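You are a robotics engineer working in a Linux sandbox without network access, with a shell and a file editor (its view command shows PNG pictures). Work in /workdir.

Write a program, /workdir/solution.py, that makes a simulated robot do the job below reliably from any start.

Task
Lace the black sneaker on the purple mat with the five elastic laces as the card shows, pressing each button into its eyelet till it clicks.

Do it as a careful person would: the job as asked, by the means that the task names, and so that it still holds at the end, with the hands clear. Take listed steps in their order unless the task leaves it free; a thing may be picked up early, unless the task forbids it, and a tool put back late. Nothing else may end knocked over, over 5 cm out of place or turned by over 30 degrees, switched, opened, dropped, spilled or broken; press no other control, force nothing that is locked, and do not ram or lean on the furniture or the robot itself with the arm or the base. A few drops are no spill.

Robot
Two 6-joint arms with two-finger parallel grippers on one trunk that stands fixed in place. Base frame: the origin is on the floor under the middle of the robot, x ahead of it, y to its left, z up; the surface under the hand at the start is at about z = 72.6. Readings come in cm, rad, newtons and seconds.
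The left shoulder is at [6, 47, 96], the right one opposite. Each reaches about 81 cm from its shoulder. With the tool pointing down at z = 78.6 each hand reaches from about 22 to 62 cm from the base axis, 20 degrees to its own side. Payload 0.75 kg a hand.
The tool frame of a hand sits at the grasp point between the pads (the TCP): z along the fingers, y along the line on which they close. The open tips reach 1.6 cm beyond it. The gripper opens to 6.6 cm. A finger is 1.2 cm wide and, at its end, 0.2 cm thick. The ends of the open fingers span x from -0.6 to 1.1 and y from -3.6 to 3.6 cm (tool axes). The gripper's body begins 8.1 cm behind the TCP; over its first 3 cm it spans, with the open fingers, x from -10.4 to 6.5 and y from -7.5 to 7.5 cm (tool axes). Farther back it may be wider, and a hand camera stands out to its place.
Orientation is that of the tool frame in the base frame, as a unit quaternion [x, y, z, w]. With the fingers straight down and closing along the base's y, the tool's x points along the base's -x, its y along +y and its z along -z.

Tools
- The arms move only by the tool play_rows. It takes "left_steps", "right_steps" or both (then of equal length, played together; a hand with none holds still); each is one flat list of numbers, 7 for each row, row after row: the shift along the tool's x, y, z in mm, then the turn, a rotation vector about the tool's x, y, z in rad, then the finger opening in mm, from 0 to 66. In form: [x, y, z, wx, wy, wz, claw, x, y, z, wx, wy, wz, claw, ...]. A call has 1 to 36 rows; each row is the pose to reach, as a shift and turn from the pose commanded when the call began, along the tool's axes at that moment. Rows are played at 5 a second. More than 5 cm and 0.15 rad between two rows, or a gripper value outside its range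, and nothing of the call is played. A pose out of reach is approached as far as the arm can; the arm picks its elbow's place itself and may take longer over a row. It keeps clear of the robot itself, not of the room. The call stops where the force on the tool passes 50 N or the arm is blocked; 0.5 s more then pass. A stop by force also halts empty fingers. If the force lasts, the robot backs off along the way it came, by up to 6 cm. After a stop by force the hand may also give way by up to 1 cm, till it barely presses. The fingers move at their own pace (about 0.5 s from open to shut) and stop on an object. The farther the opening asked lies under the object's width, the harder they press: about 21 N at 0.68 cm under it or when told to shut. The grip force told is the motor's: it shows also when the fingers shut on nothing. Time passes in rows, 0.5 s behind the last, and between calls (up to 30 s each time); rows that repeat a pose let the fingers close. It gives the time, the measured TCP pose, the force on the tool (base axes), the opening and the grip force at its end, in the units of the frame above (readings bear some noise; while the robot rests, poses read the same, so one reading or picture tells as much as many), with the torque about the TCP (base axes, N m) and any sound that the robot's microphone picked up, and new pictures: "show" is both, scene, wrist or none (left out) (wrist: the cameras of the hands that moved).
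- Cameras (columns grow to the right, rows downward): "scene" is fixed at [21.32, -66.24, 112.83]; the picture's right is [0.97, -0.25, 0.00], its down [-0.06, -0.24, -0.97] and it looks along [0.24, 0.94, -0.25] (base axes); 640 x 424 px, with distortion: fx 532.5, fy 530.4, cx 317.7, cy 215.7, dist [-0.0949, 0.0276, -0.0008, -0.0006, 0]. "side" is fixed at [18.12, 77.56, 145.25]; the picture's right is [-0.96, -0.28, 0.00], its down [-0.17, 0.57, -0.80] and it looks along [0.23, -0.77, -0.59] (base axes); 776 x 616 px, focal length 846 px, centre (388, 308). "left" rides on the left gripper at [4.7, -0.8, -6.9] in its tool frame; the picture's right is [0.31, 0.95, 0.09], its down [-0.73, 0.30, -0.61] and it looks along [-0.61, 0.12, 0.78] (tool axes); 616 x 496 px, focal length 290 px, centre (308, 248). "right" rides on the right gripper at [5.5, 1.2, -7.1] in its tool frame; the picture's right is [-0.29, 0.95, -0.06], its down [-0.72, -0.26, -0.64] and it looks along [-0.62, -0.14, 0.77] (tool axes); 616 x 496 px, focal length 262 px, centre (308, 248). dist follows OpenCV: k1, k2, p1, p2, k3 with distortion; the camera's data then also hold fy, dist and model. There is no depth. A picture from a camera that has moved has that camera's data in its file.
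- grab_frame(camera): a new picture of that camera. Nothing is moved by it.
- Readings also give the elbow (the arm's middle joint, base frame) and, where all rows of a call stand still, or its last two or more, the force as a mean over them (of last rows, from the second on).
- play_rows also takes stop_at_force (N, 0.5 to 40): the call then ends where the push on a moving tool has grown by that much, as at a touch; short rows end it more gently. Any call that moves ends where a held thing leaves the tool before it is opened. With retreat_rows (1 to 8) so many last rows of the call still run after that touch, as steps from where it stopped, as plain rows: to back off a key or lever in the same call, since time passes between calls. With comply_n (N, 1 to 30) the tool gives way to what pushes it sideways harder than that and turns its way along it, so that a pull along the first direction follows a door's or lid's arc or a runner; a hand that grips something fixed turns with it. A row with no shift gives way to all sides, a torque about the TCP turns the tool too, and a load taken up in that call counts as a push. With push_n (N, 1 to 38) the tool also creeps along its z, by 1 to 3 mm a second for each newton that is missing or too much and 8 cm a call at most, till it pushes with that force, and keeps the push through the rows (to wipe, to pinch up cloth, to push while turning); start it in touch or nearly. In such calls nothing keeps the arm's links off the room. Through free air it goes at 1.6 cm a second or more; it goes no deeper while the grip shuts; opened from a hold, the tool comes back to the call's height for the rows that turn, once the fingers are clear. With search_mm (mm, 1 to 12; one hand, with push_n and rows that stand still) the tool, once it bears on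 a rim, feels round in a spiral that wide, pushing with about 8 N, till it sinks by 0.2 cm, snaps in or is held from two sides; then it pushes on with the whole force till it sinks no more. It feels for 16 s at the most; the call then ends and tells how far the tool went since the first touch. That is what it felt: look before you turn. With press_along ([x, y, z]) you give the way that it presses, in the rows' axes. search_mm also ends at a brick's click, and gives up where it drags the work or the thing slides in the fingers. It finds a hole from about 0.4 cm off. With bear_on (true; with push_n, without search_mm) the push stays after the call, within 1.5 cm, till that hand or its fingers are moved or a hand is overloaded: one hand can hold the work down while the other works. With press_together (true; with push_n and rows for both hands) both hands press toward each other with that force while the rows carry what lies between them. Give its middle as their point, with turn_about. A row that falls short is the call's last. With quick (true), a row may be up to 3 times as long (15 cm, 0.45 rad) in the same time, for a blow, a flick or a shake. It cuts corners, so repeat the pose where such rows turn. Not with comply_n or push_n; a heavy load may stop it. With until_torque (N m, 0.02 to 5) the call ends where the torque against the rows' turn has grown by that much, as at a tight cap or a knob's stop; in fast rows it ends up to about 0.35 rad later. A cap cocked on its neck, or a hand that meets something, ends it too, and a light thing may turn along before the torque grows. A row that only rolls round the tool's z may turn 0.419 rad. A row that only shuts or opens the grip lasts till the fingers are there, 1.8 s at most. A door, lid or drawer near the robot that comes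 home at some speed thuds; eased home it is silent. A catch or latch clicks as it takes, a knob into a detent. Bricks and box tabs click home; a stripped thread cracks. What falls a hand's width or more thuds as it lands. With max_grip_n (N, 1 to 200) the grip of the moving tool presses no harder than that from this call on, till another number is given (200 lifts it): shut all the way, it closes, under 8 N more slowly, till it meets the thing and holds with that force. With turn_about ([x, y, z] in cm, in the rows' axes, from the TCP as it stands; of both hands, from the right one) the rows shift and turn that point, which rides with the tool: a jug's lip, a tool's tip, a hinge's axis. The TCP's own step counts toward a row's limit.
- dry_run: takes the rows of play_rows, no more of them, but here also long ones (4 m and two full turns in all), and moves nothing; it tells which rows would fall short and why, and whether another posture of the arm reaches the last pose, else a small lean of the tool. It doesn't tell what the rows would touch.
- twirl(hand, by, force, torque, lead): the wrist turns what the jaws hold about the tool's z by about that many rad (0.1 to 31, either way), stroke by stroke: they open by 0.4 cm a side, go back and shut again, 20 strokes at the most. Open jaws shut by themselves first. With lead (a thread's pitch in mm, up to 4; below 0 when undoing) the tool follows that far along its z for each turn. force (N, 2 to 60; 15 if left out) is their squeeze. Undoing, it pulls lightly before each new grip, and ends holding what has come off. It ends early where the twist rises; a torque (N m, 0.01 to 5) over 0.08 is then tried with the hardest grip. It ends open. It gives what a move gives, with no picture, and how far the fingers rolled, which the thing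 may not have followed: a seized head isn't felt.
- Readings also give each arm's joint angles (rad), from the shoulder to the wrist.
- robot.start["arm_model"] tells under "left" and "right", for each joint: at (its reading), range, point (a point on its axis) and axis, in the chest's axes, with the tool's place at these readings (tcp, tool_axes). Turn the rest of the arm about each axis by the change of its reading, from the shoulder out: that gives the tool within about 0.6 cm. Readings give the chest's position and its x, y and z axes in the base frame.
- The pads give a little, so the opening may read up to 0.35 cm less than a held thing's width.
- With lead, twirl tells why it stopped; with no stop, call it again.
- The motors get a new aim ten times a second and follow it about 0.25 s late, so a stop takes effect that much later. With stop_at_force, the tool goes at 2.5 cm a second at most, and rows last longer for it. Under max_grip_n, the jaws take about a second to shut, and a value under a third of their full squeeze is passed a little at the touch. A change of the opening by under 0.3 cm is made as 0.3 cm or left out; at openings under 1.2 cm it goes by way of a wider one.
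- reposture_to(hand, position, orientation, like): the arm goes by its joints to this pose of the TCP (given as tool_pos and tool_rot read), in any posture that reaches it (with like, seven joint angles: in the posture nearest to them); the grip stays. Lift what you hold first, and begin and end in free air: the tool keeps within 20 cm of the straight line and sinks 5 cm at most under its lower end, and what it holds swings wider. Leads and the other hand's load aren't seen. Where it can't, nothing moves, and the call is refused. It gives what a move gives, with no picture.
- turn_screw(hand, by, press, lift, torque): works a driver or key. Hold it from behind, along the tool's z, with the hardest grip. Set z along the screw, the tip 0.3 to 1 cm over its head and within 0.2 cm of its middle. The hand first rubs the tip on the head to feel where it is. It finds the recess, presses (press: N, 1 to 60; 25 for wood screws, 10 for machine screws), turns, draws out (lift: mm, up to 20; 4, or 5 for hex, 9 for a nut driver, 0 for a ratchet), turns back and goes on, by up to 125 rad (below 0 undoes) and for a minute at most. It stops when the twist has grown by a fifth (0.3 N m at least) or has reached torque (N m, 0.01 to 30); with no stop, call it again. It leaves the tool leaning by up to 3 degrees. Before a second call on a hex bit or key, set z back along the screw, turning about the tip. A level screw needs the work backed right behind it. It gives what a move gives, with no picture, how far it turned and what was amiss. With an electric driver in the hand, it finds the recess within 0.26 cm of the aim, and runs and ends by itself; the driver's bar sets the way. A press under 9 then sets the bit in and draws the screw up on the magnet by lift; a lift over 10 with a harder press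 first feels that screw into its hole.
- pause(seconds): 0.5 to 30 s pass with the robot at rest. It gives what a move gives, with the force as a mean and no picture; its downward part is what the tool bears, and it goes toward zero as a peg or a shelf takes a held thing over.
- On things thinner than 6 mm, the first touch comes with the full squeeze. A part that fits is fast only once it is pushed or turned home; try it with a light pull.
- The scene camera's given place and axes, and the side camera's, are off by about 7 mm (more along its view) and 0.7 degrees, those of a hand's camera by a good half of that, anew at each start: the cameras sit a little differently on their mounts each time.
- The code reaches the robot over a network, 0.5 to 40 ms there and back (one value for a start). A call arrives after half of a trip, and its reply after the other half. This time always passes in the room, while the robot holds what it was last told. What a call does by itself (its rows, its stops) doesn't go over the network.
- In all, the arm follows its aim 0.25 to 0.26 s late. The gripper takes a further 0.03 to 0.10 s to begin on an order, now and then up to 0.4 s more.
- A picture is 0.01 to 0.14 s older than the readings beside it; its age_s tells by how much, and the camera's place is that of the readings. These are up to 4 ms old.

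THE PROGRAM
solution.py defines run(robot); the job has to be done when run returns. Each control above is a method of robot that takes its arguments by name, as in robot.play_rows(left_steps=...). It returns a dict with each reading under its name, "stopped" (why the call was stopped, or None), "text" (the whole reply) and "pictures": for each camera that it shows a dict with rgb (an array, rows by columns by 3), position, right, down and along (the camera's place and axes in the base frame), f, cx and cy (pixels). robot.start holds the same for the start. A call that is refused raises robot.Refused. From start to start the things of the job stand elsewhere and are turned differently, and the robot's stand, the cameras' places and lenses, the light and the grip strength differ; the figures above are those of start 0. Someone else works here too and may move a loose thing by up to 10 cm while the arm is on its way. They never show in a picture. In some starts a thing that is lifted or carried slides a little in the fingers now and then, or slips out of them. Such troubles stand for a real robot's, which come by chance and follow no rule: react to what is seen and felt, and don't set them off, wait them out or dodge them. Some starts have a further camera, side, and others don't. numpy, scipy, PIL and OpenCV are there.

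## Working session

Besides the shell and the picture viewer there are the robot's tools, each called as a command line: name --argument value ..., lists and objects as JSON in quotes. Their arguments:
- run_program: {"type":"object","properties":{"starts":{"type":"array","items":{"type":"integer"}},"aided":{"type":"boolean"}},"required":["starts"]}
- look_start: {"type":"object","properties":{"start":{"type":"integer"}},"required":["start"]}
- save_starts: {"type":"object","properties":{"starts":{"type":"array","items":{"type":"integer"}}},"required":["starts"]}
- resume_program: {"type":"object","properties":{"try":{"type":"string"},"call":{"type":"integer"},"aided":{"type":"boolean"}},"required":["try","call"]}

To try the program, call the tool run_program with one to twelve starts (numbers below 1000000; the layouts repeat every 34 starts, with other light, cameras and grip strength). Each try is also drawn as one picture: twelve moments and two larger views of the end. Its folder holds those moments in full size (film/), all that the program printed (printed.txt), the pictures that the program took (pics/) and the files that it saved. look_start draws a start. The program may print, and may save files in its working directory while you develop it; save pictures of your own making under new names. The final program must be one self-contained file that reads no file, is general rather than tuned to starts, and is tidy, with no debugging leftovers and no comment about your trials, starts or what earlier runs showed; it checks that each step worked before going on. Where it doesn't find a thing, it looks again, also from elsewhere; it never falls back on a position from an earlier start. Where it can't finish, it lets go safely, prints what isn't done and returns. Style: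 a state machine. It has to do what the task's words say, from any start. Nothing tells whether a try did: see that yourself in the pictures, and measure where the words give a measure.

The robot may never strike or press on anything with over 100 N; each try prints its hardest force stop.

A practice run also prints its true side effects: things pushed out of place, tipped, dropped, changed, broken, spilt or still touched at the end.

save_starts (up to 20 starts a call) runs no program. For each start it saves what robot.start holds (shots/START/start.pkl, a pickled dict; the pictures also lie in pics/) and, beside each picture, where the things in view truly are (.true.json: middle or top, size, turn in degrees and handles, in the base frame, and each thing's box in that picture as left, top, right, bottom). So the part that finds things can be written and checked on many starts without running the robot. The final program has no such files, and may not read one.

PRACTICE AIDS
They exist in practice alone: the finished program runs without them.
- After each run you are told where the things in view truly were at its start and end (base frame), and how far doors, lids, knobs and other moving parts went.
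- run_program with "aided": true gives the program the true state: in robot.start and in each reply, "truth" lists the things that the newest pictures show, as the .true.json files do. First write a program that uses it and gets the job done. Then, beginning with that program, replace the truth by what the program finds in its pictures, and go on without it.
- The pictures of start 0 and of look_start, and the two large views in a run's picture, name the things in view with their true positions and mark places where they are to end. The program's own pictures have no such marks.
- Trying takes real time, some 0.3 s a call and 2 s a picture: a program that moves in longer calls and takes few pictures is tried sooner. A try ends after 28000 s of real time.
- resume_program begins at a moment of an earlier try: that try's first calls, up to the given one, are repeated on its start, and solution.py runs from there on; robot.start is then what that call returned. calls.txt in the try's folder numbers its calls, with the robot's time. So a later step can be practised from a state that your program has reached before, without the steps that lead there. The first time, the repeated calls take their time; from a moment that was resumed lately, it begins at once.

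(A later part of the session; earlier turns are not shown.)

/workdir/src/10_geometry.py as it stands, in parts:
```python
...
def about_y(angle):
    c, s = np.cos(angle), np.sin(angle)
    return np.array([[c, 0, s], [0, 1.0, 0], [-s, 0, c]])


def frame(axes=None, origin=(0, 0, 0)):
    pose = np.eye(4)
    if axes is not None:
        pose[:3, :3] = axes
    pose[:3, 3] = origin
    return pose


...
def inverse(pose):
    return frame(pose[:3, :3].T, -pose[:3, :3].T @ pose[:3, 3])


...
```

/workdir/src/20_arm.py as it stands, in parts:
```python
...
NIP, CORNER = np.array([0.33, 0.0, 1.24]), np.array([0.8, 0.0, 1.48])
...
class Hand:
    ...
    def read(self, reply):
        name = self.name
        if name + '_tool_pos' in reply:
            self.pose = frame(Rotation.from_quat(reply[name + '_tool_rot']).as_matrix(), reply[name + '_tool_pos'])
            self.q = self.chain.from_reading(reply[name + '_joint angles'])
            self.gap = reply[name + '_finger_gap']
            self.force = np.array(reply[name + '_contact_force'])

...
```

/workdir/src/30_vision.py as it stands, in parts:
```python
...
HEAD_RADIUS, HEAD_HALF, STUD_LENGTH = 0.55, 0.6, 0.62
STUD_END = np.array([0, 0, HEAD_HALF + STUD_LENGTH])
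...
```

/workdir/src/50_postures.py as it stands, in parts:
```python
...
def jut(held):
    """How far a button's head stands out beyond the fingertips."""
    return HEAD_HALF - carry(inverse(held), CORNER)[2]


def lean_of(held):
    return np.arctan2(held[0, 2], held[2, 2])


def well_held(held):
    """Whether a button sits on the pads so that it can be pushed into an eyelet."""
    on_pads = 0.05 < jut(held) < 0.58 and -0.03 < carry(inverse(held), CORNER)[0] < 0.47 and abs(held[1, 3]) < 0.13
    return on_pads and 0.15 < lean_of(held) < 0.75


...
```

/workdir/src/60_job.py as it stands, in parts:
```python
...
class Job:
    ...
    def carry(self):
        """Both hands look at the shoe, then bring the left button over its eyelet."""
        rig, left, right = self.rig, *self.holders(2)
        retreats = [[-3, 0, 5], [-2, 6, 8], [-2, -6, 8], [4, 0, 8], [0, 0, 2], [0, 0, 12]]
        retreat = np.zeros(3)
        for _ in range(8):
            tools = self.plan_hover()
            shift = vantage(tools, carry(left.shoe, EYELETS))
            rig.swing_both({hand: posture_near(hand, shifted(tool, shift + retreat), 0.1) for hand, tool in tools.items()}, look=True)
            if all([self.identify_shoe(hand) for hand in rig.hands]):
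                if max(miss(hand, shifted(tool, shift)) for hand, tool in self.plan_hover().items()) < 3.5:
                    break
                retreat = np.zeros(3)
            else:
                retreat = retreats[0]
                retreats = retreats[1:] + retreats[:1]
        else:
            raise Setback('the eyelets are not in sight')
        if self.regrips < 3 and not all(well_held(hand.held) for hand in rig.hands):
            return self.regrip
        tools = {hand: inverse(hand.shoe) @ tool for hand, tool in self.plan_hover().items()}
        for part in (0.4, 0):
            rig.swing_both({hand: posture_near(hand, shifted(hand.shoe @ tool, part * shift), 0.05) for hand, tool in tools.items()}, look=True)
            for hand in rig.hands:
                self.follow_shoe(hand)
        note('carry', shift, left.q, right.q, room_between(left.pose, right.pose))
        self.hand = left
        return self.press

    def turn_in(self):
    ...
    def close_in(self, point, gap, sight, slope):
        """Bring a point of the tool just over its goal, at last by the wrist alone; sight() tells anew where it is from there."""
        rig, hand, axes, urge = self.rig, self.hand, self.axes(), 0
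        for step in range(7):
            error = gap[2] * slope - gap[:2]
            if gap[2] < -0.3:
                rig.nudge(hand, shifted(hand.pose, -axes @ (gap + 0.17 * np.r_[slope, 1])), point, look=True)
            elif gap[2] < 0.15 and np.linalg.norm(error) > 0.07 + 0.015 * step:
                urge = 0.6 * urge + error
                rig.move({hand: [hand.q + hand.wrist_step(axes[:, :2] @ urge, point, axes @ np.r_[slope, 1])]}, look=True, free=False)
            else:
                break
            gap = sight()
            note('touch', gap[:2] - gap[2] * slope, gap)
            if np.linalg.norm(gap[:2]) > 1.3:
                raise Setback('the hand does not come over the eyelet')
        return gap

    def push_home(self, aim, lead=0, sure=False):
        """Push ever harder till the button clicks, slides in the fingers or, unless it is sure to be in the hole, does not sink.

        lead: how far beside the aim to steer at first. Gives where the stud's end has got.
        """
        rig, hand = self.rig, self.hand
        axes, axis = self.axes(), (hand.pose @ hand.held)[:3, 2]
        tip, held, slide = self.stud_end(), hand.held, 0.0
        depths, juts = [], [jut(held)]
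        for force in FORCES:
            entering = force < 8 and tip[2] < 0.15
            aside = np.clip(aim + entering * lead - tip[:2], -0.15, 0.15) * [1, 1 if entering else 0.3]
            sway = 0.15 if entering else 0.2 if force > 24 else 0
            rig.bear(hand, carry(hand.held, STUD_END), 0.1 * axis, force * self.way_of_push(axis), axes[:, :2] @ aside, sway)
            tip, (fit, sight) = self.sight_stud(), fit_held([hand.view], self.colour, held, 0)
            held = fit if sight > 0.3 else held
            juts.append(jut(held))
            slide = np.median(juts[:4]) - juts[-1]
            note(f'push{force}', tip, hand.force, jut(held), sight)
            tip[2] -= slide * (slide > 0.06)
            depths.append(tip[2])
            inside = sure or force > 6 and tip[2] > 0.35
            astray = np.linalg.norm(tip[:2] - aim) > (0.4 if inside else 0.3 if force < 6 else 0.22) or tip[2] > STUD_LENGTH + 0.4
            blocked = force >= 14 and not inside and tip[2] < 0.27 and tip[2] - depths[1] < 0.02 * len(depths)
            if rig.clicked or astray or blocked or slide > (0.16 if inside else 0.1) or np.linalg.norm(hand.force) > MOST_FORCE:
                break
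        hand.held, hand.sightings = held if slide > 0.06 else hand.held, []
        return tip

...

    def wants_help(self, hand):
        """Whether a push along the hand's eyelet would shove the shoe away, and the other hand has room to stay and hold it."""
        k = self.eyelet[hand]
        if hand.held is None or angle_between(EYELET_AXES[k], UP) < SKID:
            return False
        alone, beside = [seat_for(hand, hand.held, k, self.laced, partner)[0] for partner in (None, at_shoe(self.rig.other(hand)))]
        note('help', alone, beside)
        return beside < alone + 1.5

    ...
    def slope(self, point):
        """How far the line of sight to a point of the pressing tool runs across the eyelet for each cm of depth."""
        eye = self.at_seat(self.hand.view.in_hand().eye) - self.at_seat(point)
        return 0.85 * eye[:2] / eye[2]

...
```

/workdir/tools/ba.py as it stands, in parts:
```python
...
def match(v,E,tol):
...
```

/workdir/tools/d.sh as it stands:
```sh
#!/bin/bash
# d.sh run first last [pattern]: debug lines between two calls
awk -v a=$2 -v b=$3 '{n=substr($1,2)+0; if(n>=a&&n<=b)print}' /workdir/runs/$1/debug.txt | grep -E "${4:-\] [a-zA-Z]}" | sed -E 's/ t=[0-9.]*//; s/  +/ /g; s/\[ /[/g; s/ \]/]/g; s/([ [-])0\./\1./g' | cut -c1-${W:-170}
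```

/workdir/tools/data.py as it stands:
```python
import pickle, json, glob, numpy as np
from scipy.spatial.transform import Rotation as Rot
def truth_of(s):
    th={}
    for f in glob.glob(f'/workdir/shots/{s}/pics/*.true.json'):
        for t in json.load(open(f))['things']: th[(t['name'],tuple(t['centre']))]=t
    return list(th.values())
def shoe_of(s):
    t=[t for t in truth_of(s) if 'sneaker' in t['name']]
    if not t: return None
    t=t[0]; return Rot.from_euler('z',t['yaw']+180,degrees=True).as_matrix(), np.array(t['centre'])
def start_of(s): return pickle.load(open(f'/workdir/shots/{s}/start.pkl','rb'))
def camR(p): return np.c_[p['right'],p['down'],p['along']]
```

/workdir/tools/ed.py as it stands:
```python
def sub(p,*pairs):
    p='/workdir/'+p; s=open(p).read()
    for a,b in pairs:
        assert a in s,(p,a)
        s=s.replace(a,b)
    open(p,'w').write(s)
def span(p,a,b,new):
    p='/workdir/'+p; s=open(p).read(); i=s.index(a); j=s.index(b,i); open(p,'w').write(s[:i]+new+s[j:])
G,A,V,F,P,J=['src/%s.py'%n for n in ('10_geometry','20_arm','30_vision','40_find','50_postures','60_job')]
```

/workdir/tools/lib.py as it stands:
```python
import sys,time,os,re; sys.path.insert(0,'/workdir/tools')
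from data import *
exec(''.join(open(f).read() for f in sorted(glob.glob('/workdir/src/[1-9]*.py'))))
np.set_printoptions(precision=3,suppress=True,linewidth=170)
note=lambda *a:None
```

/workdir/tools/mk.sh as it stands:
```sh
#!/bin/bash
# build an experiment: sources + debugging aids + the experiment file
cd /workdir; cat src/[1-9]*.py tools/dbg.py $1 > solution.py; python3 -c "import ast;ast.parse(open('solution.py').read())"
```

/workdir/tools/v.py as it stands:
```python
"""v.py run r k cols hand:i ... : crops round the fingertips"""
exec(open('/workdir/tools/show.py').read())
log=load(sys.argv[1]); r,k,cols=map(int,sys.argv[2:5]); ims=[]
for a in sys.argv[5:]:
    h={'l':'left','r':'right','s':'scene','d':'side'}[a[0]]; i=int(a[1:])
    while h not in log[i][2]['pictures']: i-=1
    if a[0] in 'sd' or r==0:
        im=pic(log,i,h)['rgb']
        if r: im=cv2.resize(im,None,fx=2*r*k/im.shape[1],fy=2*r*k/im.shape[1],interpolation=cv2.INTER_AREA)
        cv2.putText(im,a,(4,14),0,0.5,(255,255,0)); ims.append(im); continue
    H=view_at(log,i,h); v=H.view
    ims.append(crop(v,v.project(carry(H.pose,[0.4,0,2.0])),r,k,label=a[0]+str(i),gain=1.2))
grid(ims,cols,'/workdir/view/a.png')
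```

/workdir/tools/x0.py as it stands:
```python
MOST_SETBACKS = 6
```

View /workdir/view/a.png

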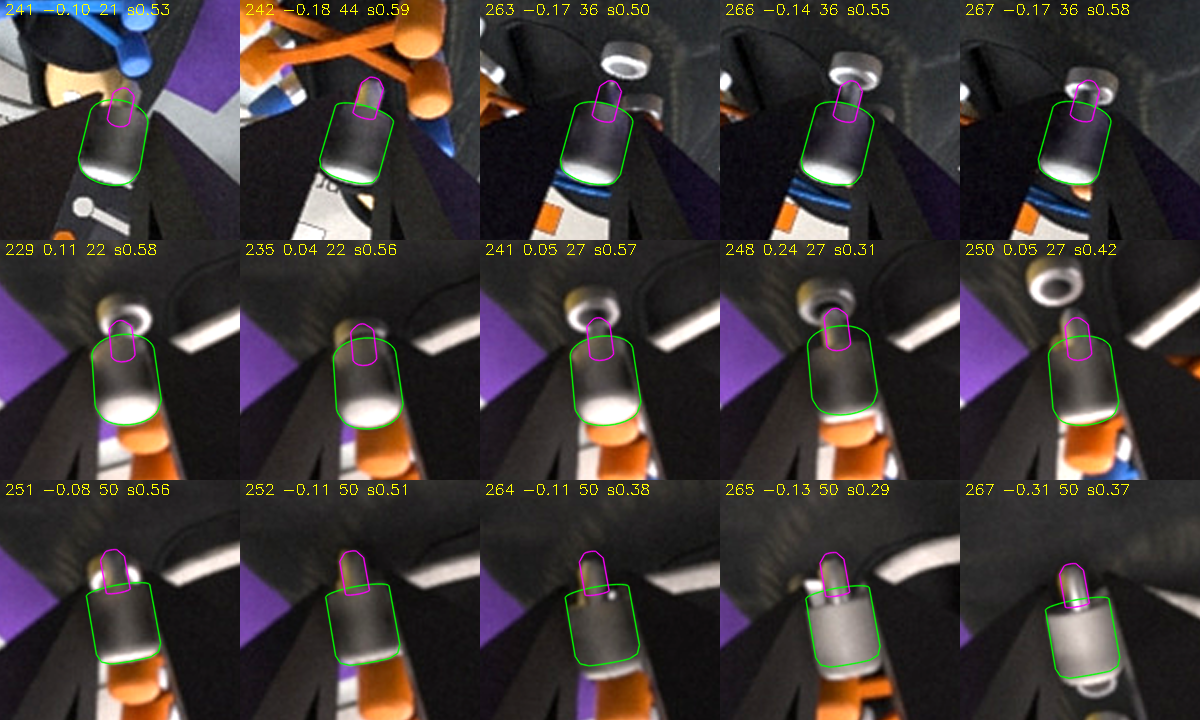

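```bash
cd /workdir && cat > /tmp/e.py <<'E'
exec(open('/workdir/tools/ed.py').read())
sub(J,("            if gap[2] < -0.3:\n","            if gap[2] < -0.3 - 0.04 * step:\n"),
("        depths, juts = [], [jut(held)]\n","        tips, juts = [], [jut(held)]\n"),
("            depths.append(tip[2])\n","            tips.append(tip)\n"),
("""            astray = np.linalg.norm(tip[:2] - aim) > (0.4 if inside else 0.3 if force < 6 else 0.22) or tip[2] > STUD_LENGTH + 0.4
""","""            sinking = tip[2] - tips[0][2] > 0.22 > np.linalg.norm((tip - tips[0])[:2])
            leeway = 0.5 if sinking else 0.4 if inside else 0.3 if force < 6 else 0.22
            astray = np.linalg.norm(tip[:2] - aim) > leeway or tip[2] > STUD_LENGTH + 0.4
"""),
("tip[2] - depths[1] < 0.02 * len(depths)","tip[2] - tips[1][2] < 0.02 * len(tips)"),
("""        self.hand = left
        return self.press
""","""        self.hand = left
        return self.regrip if self.wants_regrip(0.08) else self.press
"""),
("        if self.regrips < 3 and not all(well_held(hand.held) for hand in rig.hands):\n","        if self.wants_regrip():\n"),
("    def wants_help(self, hand):","""    def wants_regrip(self, slack=0.0):
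        return self.regrips < 3 and not all(well_held(hand.held, slack) for hand in self.rig.hands)

    def wants_help(self, hand):"""))
sub(P,("def well_held(held):","def well_held(held, slack=0.0):"),
("""    on_pads = 0.05 < jut(held) < 0.58 and -0.03 < carry(inverse(held), CORNER)[0] < 0.47 and abs(held[1, 3]) < 0.13
    return on_pads and""","""    off = abs(np.array([jut(held) - 0.315, carry(inverse(held), CORNER)[0] - 0.22, held[1, 3]]))
    return np.all(off - slack < [0.265, 0.25, 0.13]) and"""))
E
python3 /tmp/e.py; cat > /tmp/t.py <<'E'
import re,sys,glob,numpy as np
exec(open('/workdir/tools/lib.py').read())
def nums(s): return [float(x) for x in re.findall(r'-?\d+\.?\d*(?:e-?\d+)?',s)]
N=0
for d in sorted(sum([glob.glob(f'/workdir/runs/{b}_*') for b in ('031','032','033','035')],[])):
    cur={}
    for l in open(d+'/debug.txt').read().split('\n'):
        m=re.match(r'\[(\d+) t=[\d.]+\] +(.*)',l)
        if not m: continue
        n,t=int(m[1]),m[2]; w=t.split()
        if w[0]=='held':
            v=nums(t); cur[w[1]]=frame(about_y(np.radians(v[4])),v[1:4])
        if w[0]=='carry':
            N+=1
            for h,H in cur.items():
                if not well_held(H,0.08): print(d[-12:],n,h,round(jut(H),2),round(np.degrees(lean_of(H))),carry(inverse(H),CORNER)[0].round(2),H[1,3])
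print(N)
E
python3 /tmp/t.py; cat tools/resume.py; tools/mk.sh tools/x0.py && python3 tools/resume.py 035_start208 227
```

```text
033_start124 243 left -0.2 44 0.03 -0.07
234
"""resume.py run call [state] : append the job's state at that call to solution.py"""
import pickle,sys
S=[s for s in pickle.load(open(f'/workdir/runs/{sys.argv[1]}/states.pkl','rb')) if s[0]==int(sys.argv[2])][-1]
open('/workdir/solution.py','a').write(f'\nRESUME = ({(sys.argv[3:] or [S[1]])[0]!r}, {S[2]!r})\n'); print(S[:2])
(227, 'press')
```

resume_program --try "035_start208" --call 227

```text
start 208: the program ran to its end; ended at 584 s after 54 calls; force stops 0; side effects: none; picture: runs/036_start208/film.png
truly, at the start (base frame, cm): white elastic lace middle [43.5, 18.2, 75.4]; white lace button middle [43.3, 20.3, 75.2], turned -84.0 degrees; white lace button middle [43.7, 16.1, 75.2], turned -84.0 degrees; orange elastic lace middle [36.5, 17.5, 75.4]; orange lace button middle [36.3, 20.0, 75.2], turned -84.0 degrees; orange lace button middle [36.8, 15.0, 75.2], turned -84.0 degrees; orange elastic lace middle [47.0, 18.5, 75.4]; orange lace button middle [46.7, 21.1, 75.2], turned -84.0 degrees; orange lace button middle [47.2, 16.0, 75.2], turned -84.0 degrees; blue elastic lace middle [50.5, 18.9, 75.4]; blue lace button middle [50.2, 21.6, 75.2], turned -84.0 degrees; blue lace button middle [50.7, 16.2, 75.2], turned -84.0 degrees; blue elastic lace middle [40.0, 17.9, 75.4]; blue lace button middle [39.7, 20.6, 75.2], turned -84.0 degrees; blue lace button middle [40.3, 15.1, 75.2], turned -84.0 degrees; lasted sneaker middle [42.4, 1.8, 78.7], turned -171.0 degrees
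truly, at the end (base frame, cm): white elastic lace middle [37.2, 0.7, 80.9]; white lace button middle [37.0, 2.7, 80.8], turned -82.0 degrees; white lace button middle [37.5, -1.3, 80.8], turned 81.0 degrees; orange elastic lace middle [40.0, 1.2, 81.8]; orange lace button middle [40.6, 3.7, 81.9], turned -76.0 degrees; orange lace button middle [39.5, -1.2, 81.4], turned 74.0 degrees; orange elastic lace middle [40.0, 1.1, 81.9]; orange lace button middle [38.7, 3.2, 81.4], turned -78.0 degrees; orange lace button middle [41.3, -1.1, 81.9], turned 74.0 degrees; blue elastic lace middle [43.7, 1.6, 82.9]; blue lace button middle [42.5, 4.0, 82.5], turned -47.0 degrees; blue lace button middle [45.1, -0.7, 82.8], turned 104.0 degrees; blue elastic lace middle [43.8, 1.8, 82.8]; blue lace button middle [44.4, 4.4, 82.9], turned -43.0 degrees; blue lace button middle [43.2, -0.9, 82.5], turned 104.0 degrees; yellow duster middle [38.1, -24.0, 73.4], its own corners [[52.5, -35.3, 73.5], [49.6, -9.7, 73.5], [23.8, -12.7, 73.5], [26.9, -38.1, 73.5]], 99% lying open
All ten buttons have clicked and are seen in their eyelets.
```

```bash
cd /workdir && W=150 tools/d.sh 036_start208 0 60 '\] [a-zA-Z]|held'; python3 tools/v.py 036_start208 80 2 4 r2 r5 r6 r7 r8 r9 r14 r18 r22 r26 r30 r34 r38 r42 r45 r46
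```

```text
[2] STATE press
[3] held right .94 [.22 .04 1.18] 21.523 [.67 .04 2.32] .58
[4] held right .94 [.19 .07 1.14] 21.523 [.64 .07 2.28] .614
[5] touch [-.19 -.06] [.13 -.01 -.32]
[6] touch [-.12 .08] [.16 .13 -.28]
[7] touch [-.12 .07] [.17 .11 -.29]
[8] touch [.1 .06] [.33 .1 -.23]
[9] push2 [.31 .07 -.18] [-8.6 -11.2 6.6] .086 .561
[10] lift 1 .272 [1.7 5.4 -.8]
[11] lift 2.5 .656 [-.8 -1.3 -1.6]
[11] held right .92 [.21 . 1.16] 21.523 [.65 . 2.3] .628
[12] held right .92 [.21 . 1.16] 24.387 [.71 . 2.27] .676
[13] held right .92 [.21 .04 1.16] 27.252 [.77 .04 2.25] .678
[14] touch [-.05 .02] [.23 .06 -.29]
[15] push2 [.05 .08 -.21] [-6. -6.5 7.3] .046 .576
[16] push6 [.08 .12 -.17] [-4.2 -5.4 10.7] .021 .549
[17] push10 [.04 .1 -.15] [-7.5 -5.5 18.4] .046 .562
[18] push14 [.06 .1 -.14] [-6.3 -8.7 19.3] .046 .548
[19] lift 1 .556 [3. 5.1 -.2]
[19] held right .92 [.19 .07 1.14] 27.252 [.75 .07 2.23] .6
[20] held right .92 [.19 .04 1.14] 27.252 [.75 .04 2.23] .569
[21] held right .92 [.21 .04 1.16] 27.252 [.77 .04 2.25] .563
[22] touch [-.1 .11] [.14 .14 -.21]
[23] touch [-.1 .06] [.12 .09 -.19]
[24] touch [-.07 .05] [.16 .08 -.2]
[25] push2 [-.05 -.05 -.06] [-4.5 -3.3 4.7] .046 .589
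[26] push6 [-.04 -.03 -.04] [-6.2 -7.2 9.9] .046 .542
[27] push10 [-.06 -.01 -.02] [-7.4 -7.5 15.9] .021 .536
[28] push14 [-.05 -.01 -.03] [-9.5 -13.9 21.] .021 .542
[29] lift 1 .332 [3.2 5.1 .2]
[30] lift 2.5 .977 [3.4 10.1 -.6]
[30] held right .92 [.21 .04 1.16] 27.252 [.77 .04 2.25] .597
[31] held right .92 [.21 .07 1.16] 27.252 [.77 .07 2.25] .576
[32] held right .92 [.21 .07 1.16] 27.252 [.77 .07 2.25] .558
[33] touch [.03 .01] [.28 .04 -.2]
[34] push2 [.1 -.07 -.08] [-6.4 -8.6 5.4] .021 .542
[35] push6 [-.08 -.02 -.04] [-5.7 -2.6 9.1] .046 .532
[36] push10 [-.02 -.04 -.04] [-6.2 -4.7 15.8] .021 .511
[37] push14 [-.05 -.01 -.02] [-7.4 -8.6 19.5] .046 .522
[38] lift 1 .443 [3. 6.4 -.8]
[38] held right .92 [.22 .04 1.18] 27.252 [.78 .04 2.27] .587
[39] held right .92 [.22 .07 1.18] 24.387 [.73 .07 2.29] .583
[40] held right .92 [.21 .07 1.16] 24.387 [.71 .07 2.27] .574
[41] touch [-.07 .1] [.35 .15 -.33]
[42] touch [-.04 .09] [.35 .14 -.31]
[43] touch [.11 .] [.45 .05 -.27]
[44] push2 [.12 -.16 -.26] [-2.6 -3. 4.3] .065 .562
[45] push6 [.09 -.09 -.04] [-4.7 -6.7 5.7] .065 .59
[46] push10 [.22 .03 .24] [-5.4 -6.9 8.5] .041 .535
[47] push14 [.19 .04 .56] [-2. -.9 13.] .089 .522
[47] CLICK 5 4
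[47] STATE let_go
[51] STATE choose
[51] STATE inspect
[52] inspect {0, 1, 2, 3, 4, 5, 6, 7, 8, 9}
[52] STATE finish
```

View /workdir/view/a.png

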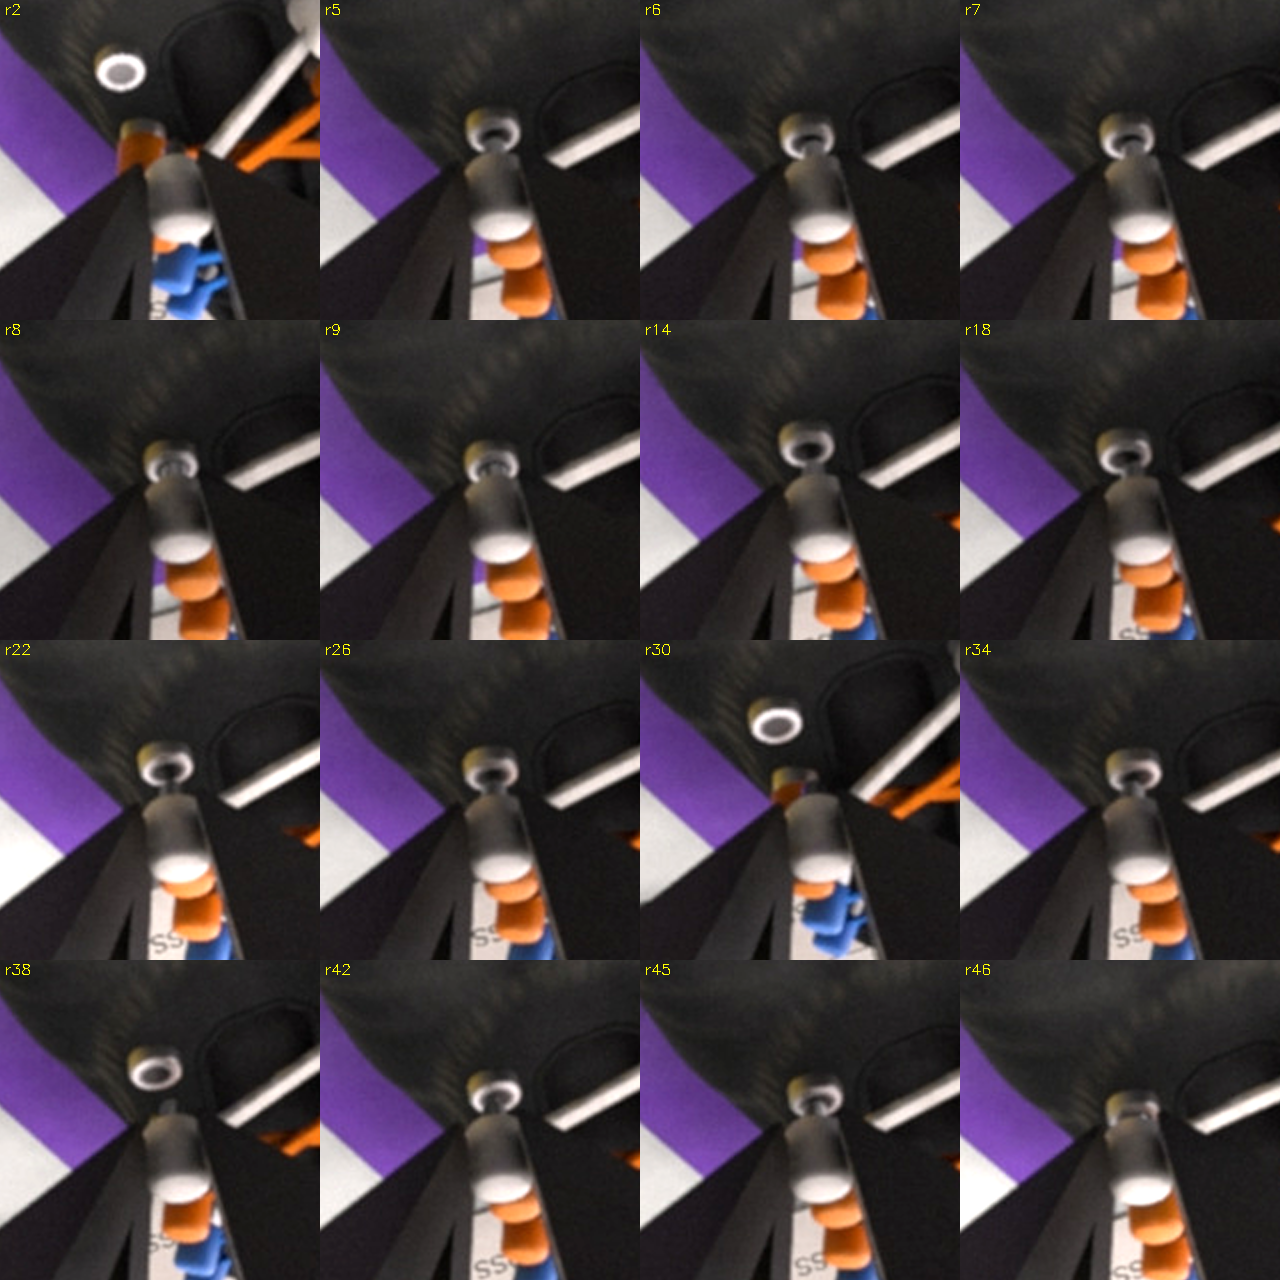

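```bash
cd /workdir && cat > /tmp/e.py <<'E'
exec(open('/workdir/tools/ed.py').read())
sub(J,("""            astray = np.linalg.norm(tip[:2] - aim) > leeway or tip[2] > STUD_LENGTH + 0.4
""","""            holes = [aim, aim + min(tips[0][2], 0) * self.slope(carry(held, STUD_END))]
            astray = np.linalg.norm(tip[:2] - holes, axis=1).min() > leeway or tip[2] > STUD_LENGTH + 0.4
"""))
E
python3 /tmp/e.py; tools/mk.sh tools/x0.py && python3 tools/mock.py 3 | tail -3
```

```text
All ten buttons have clicked and are seen in their eyelets.
3 calls 215 t 449 sat [4, 8, 3, 9, 2, 6, 1, 7, 0, 5] room 2.3 1.6 stretch 1.35 cpu 43
```

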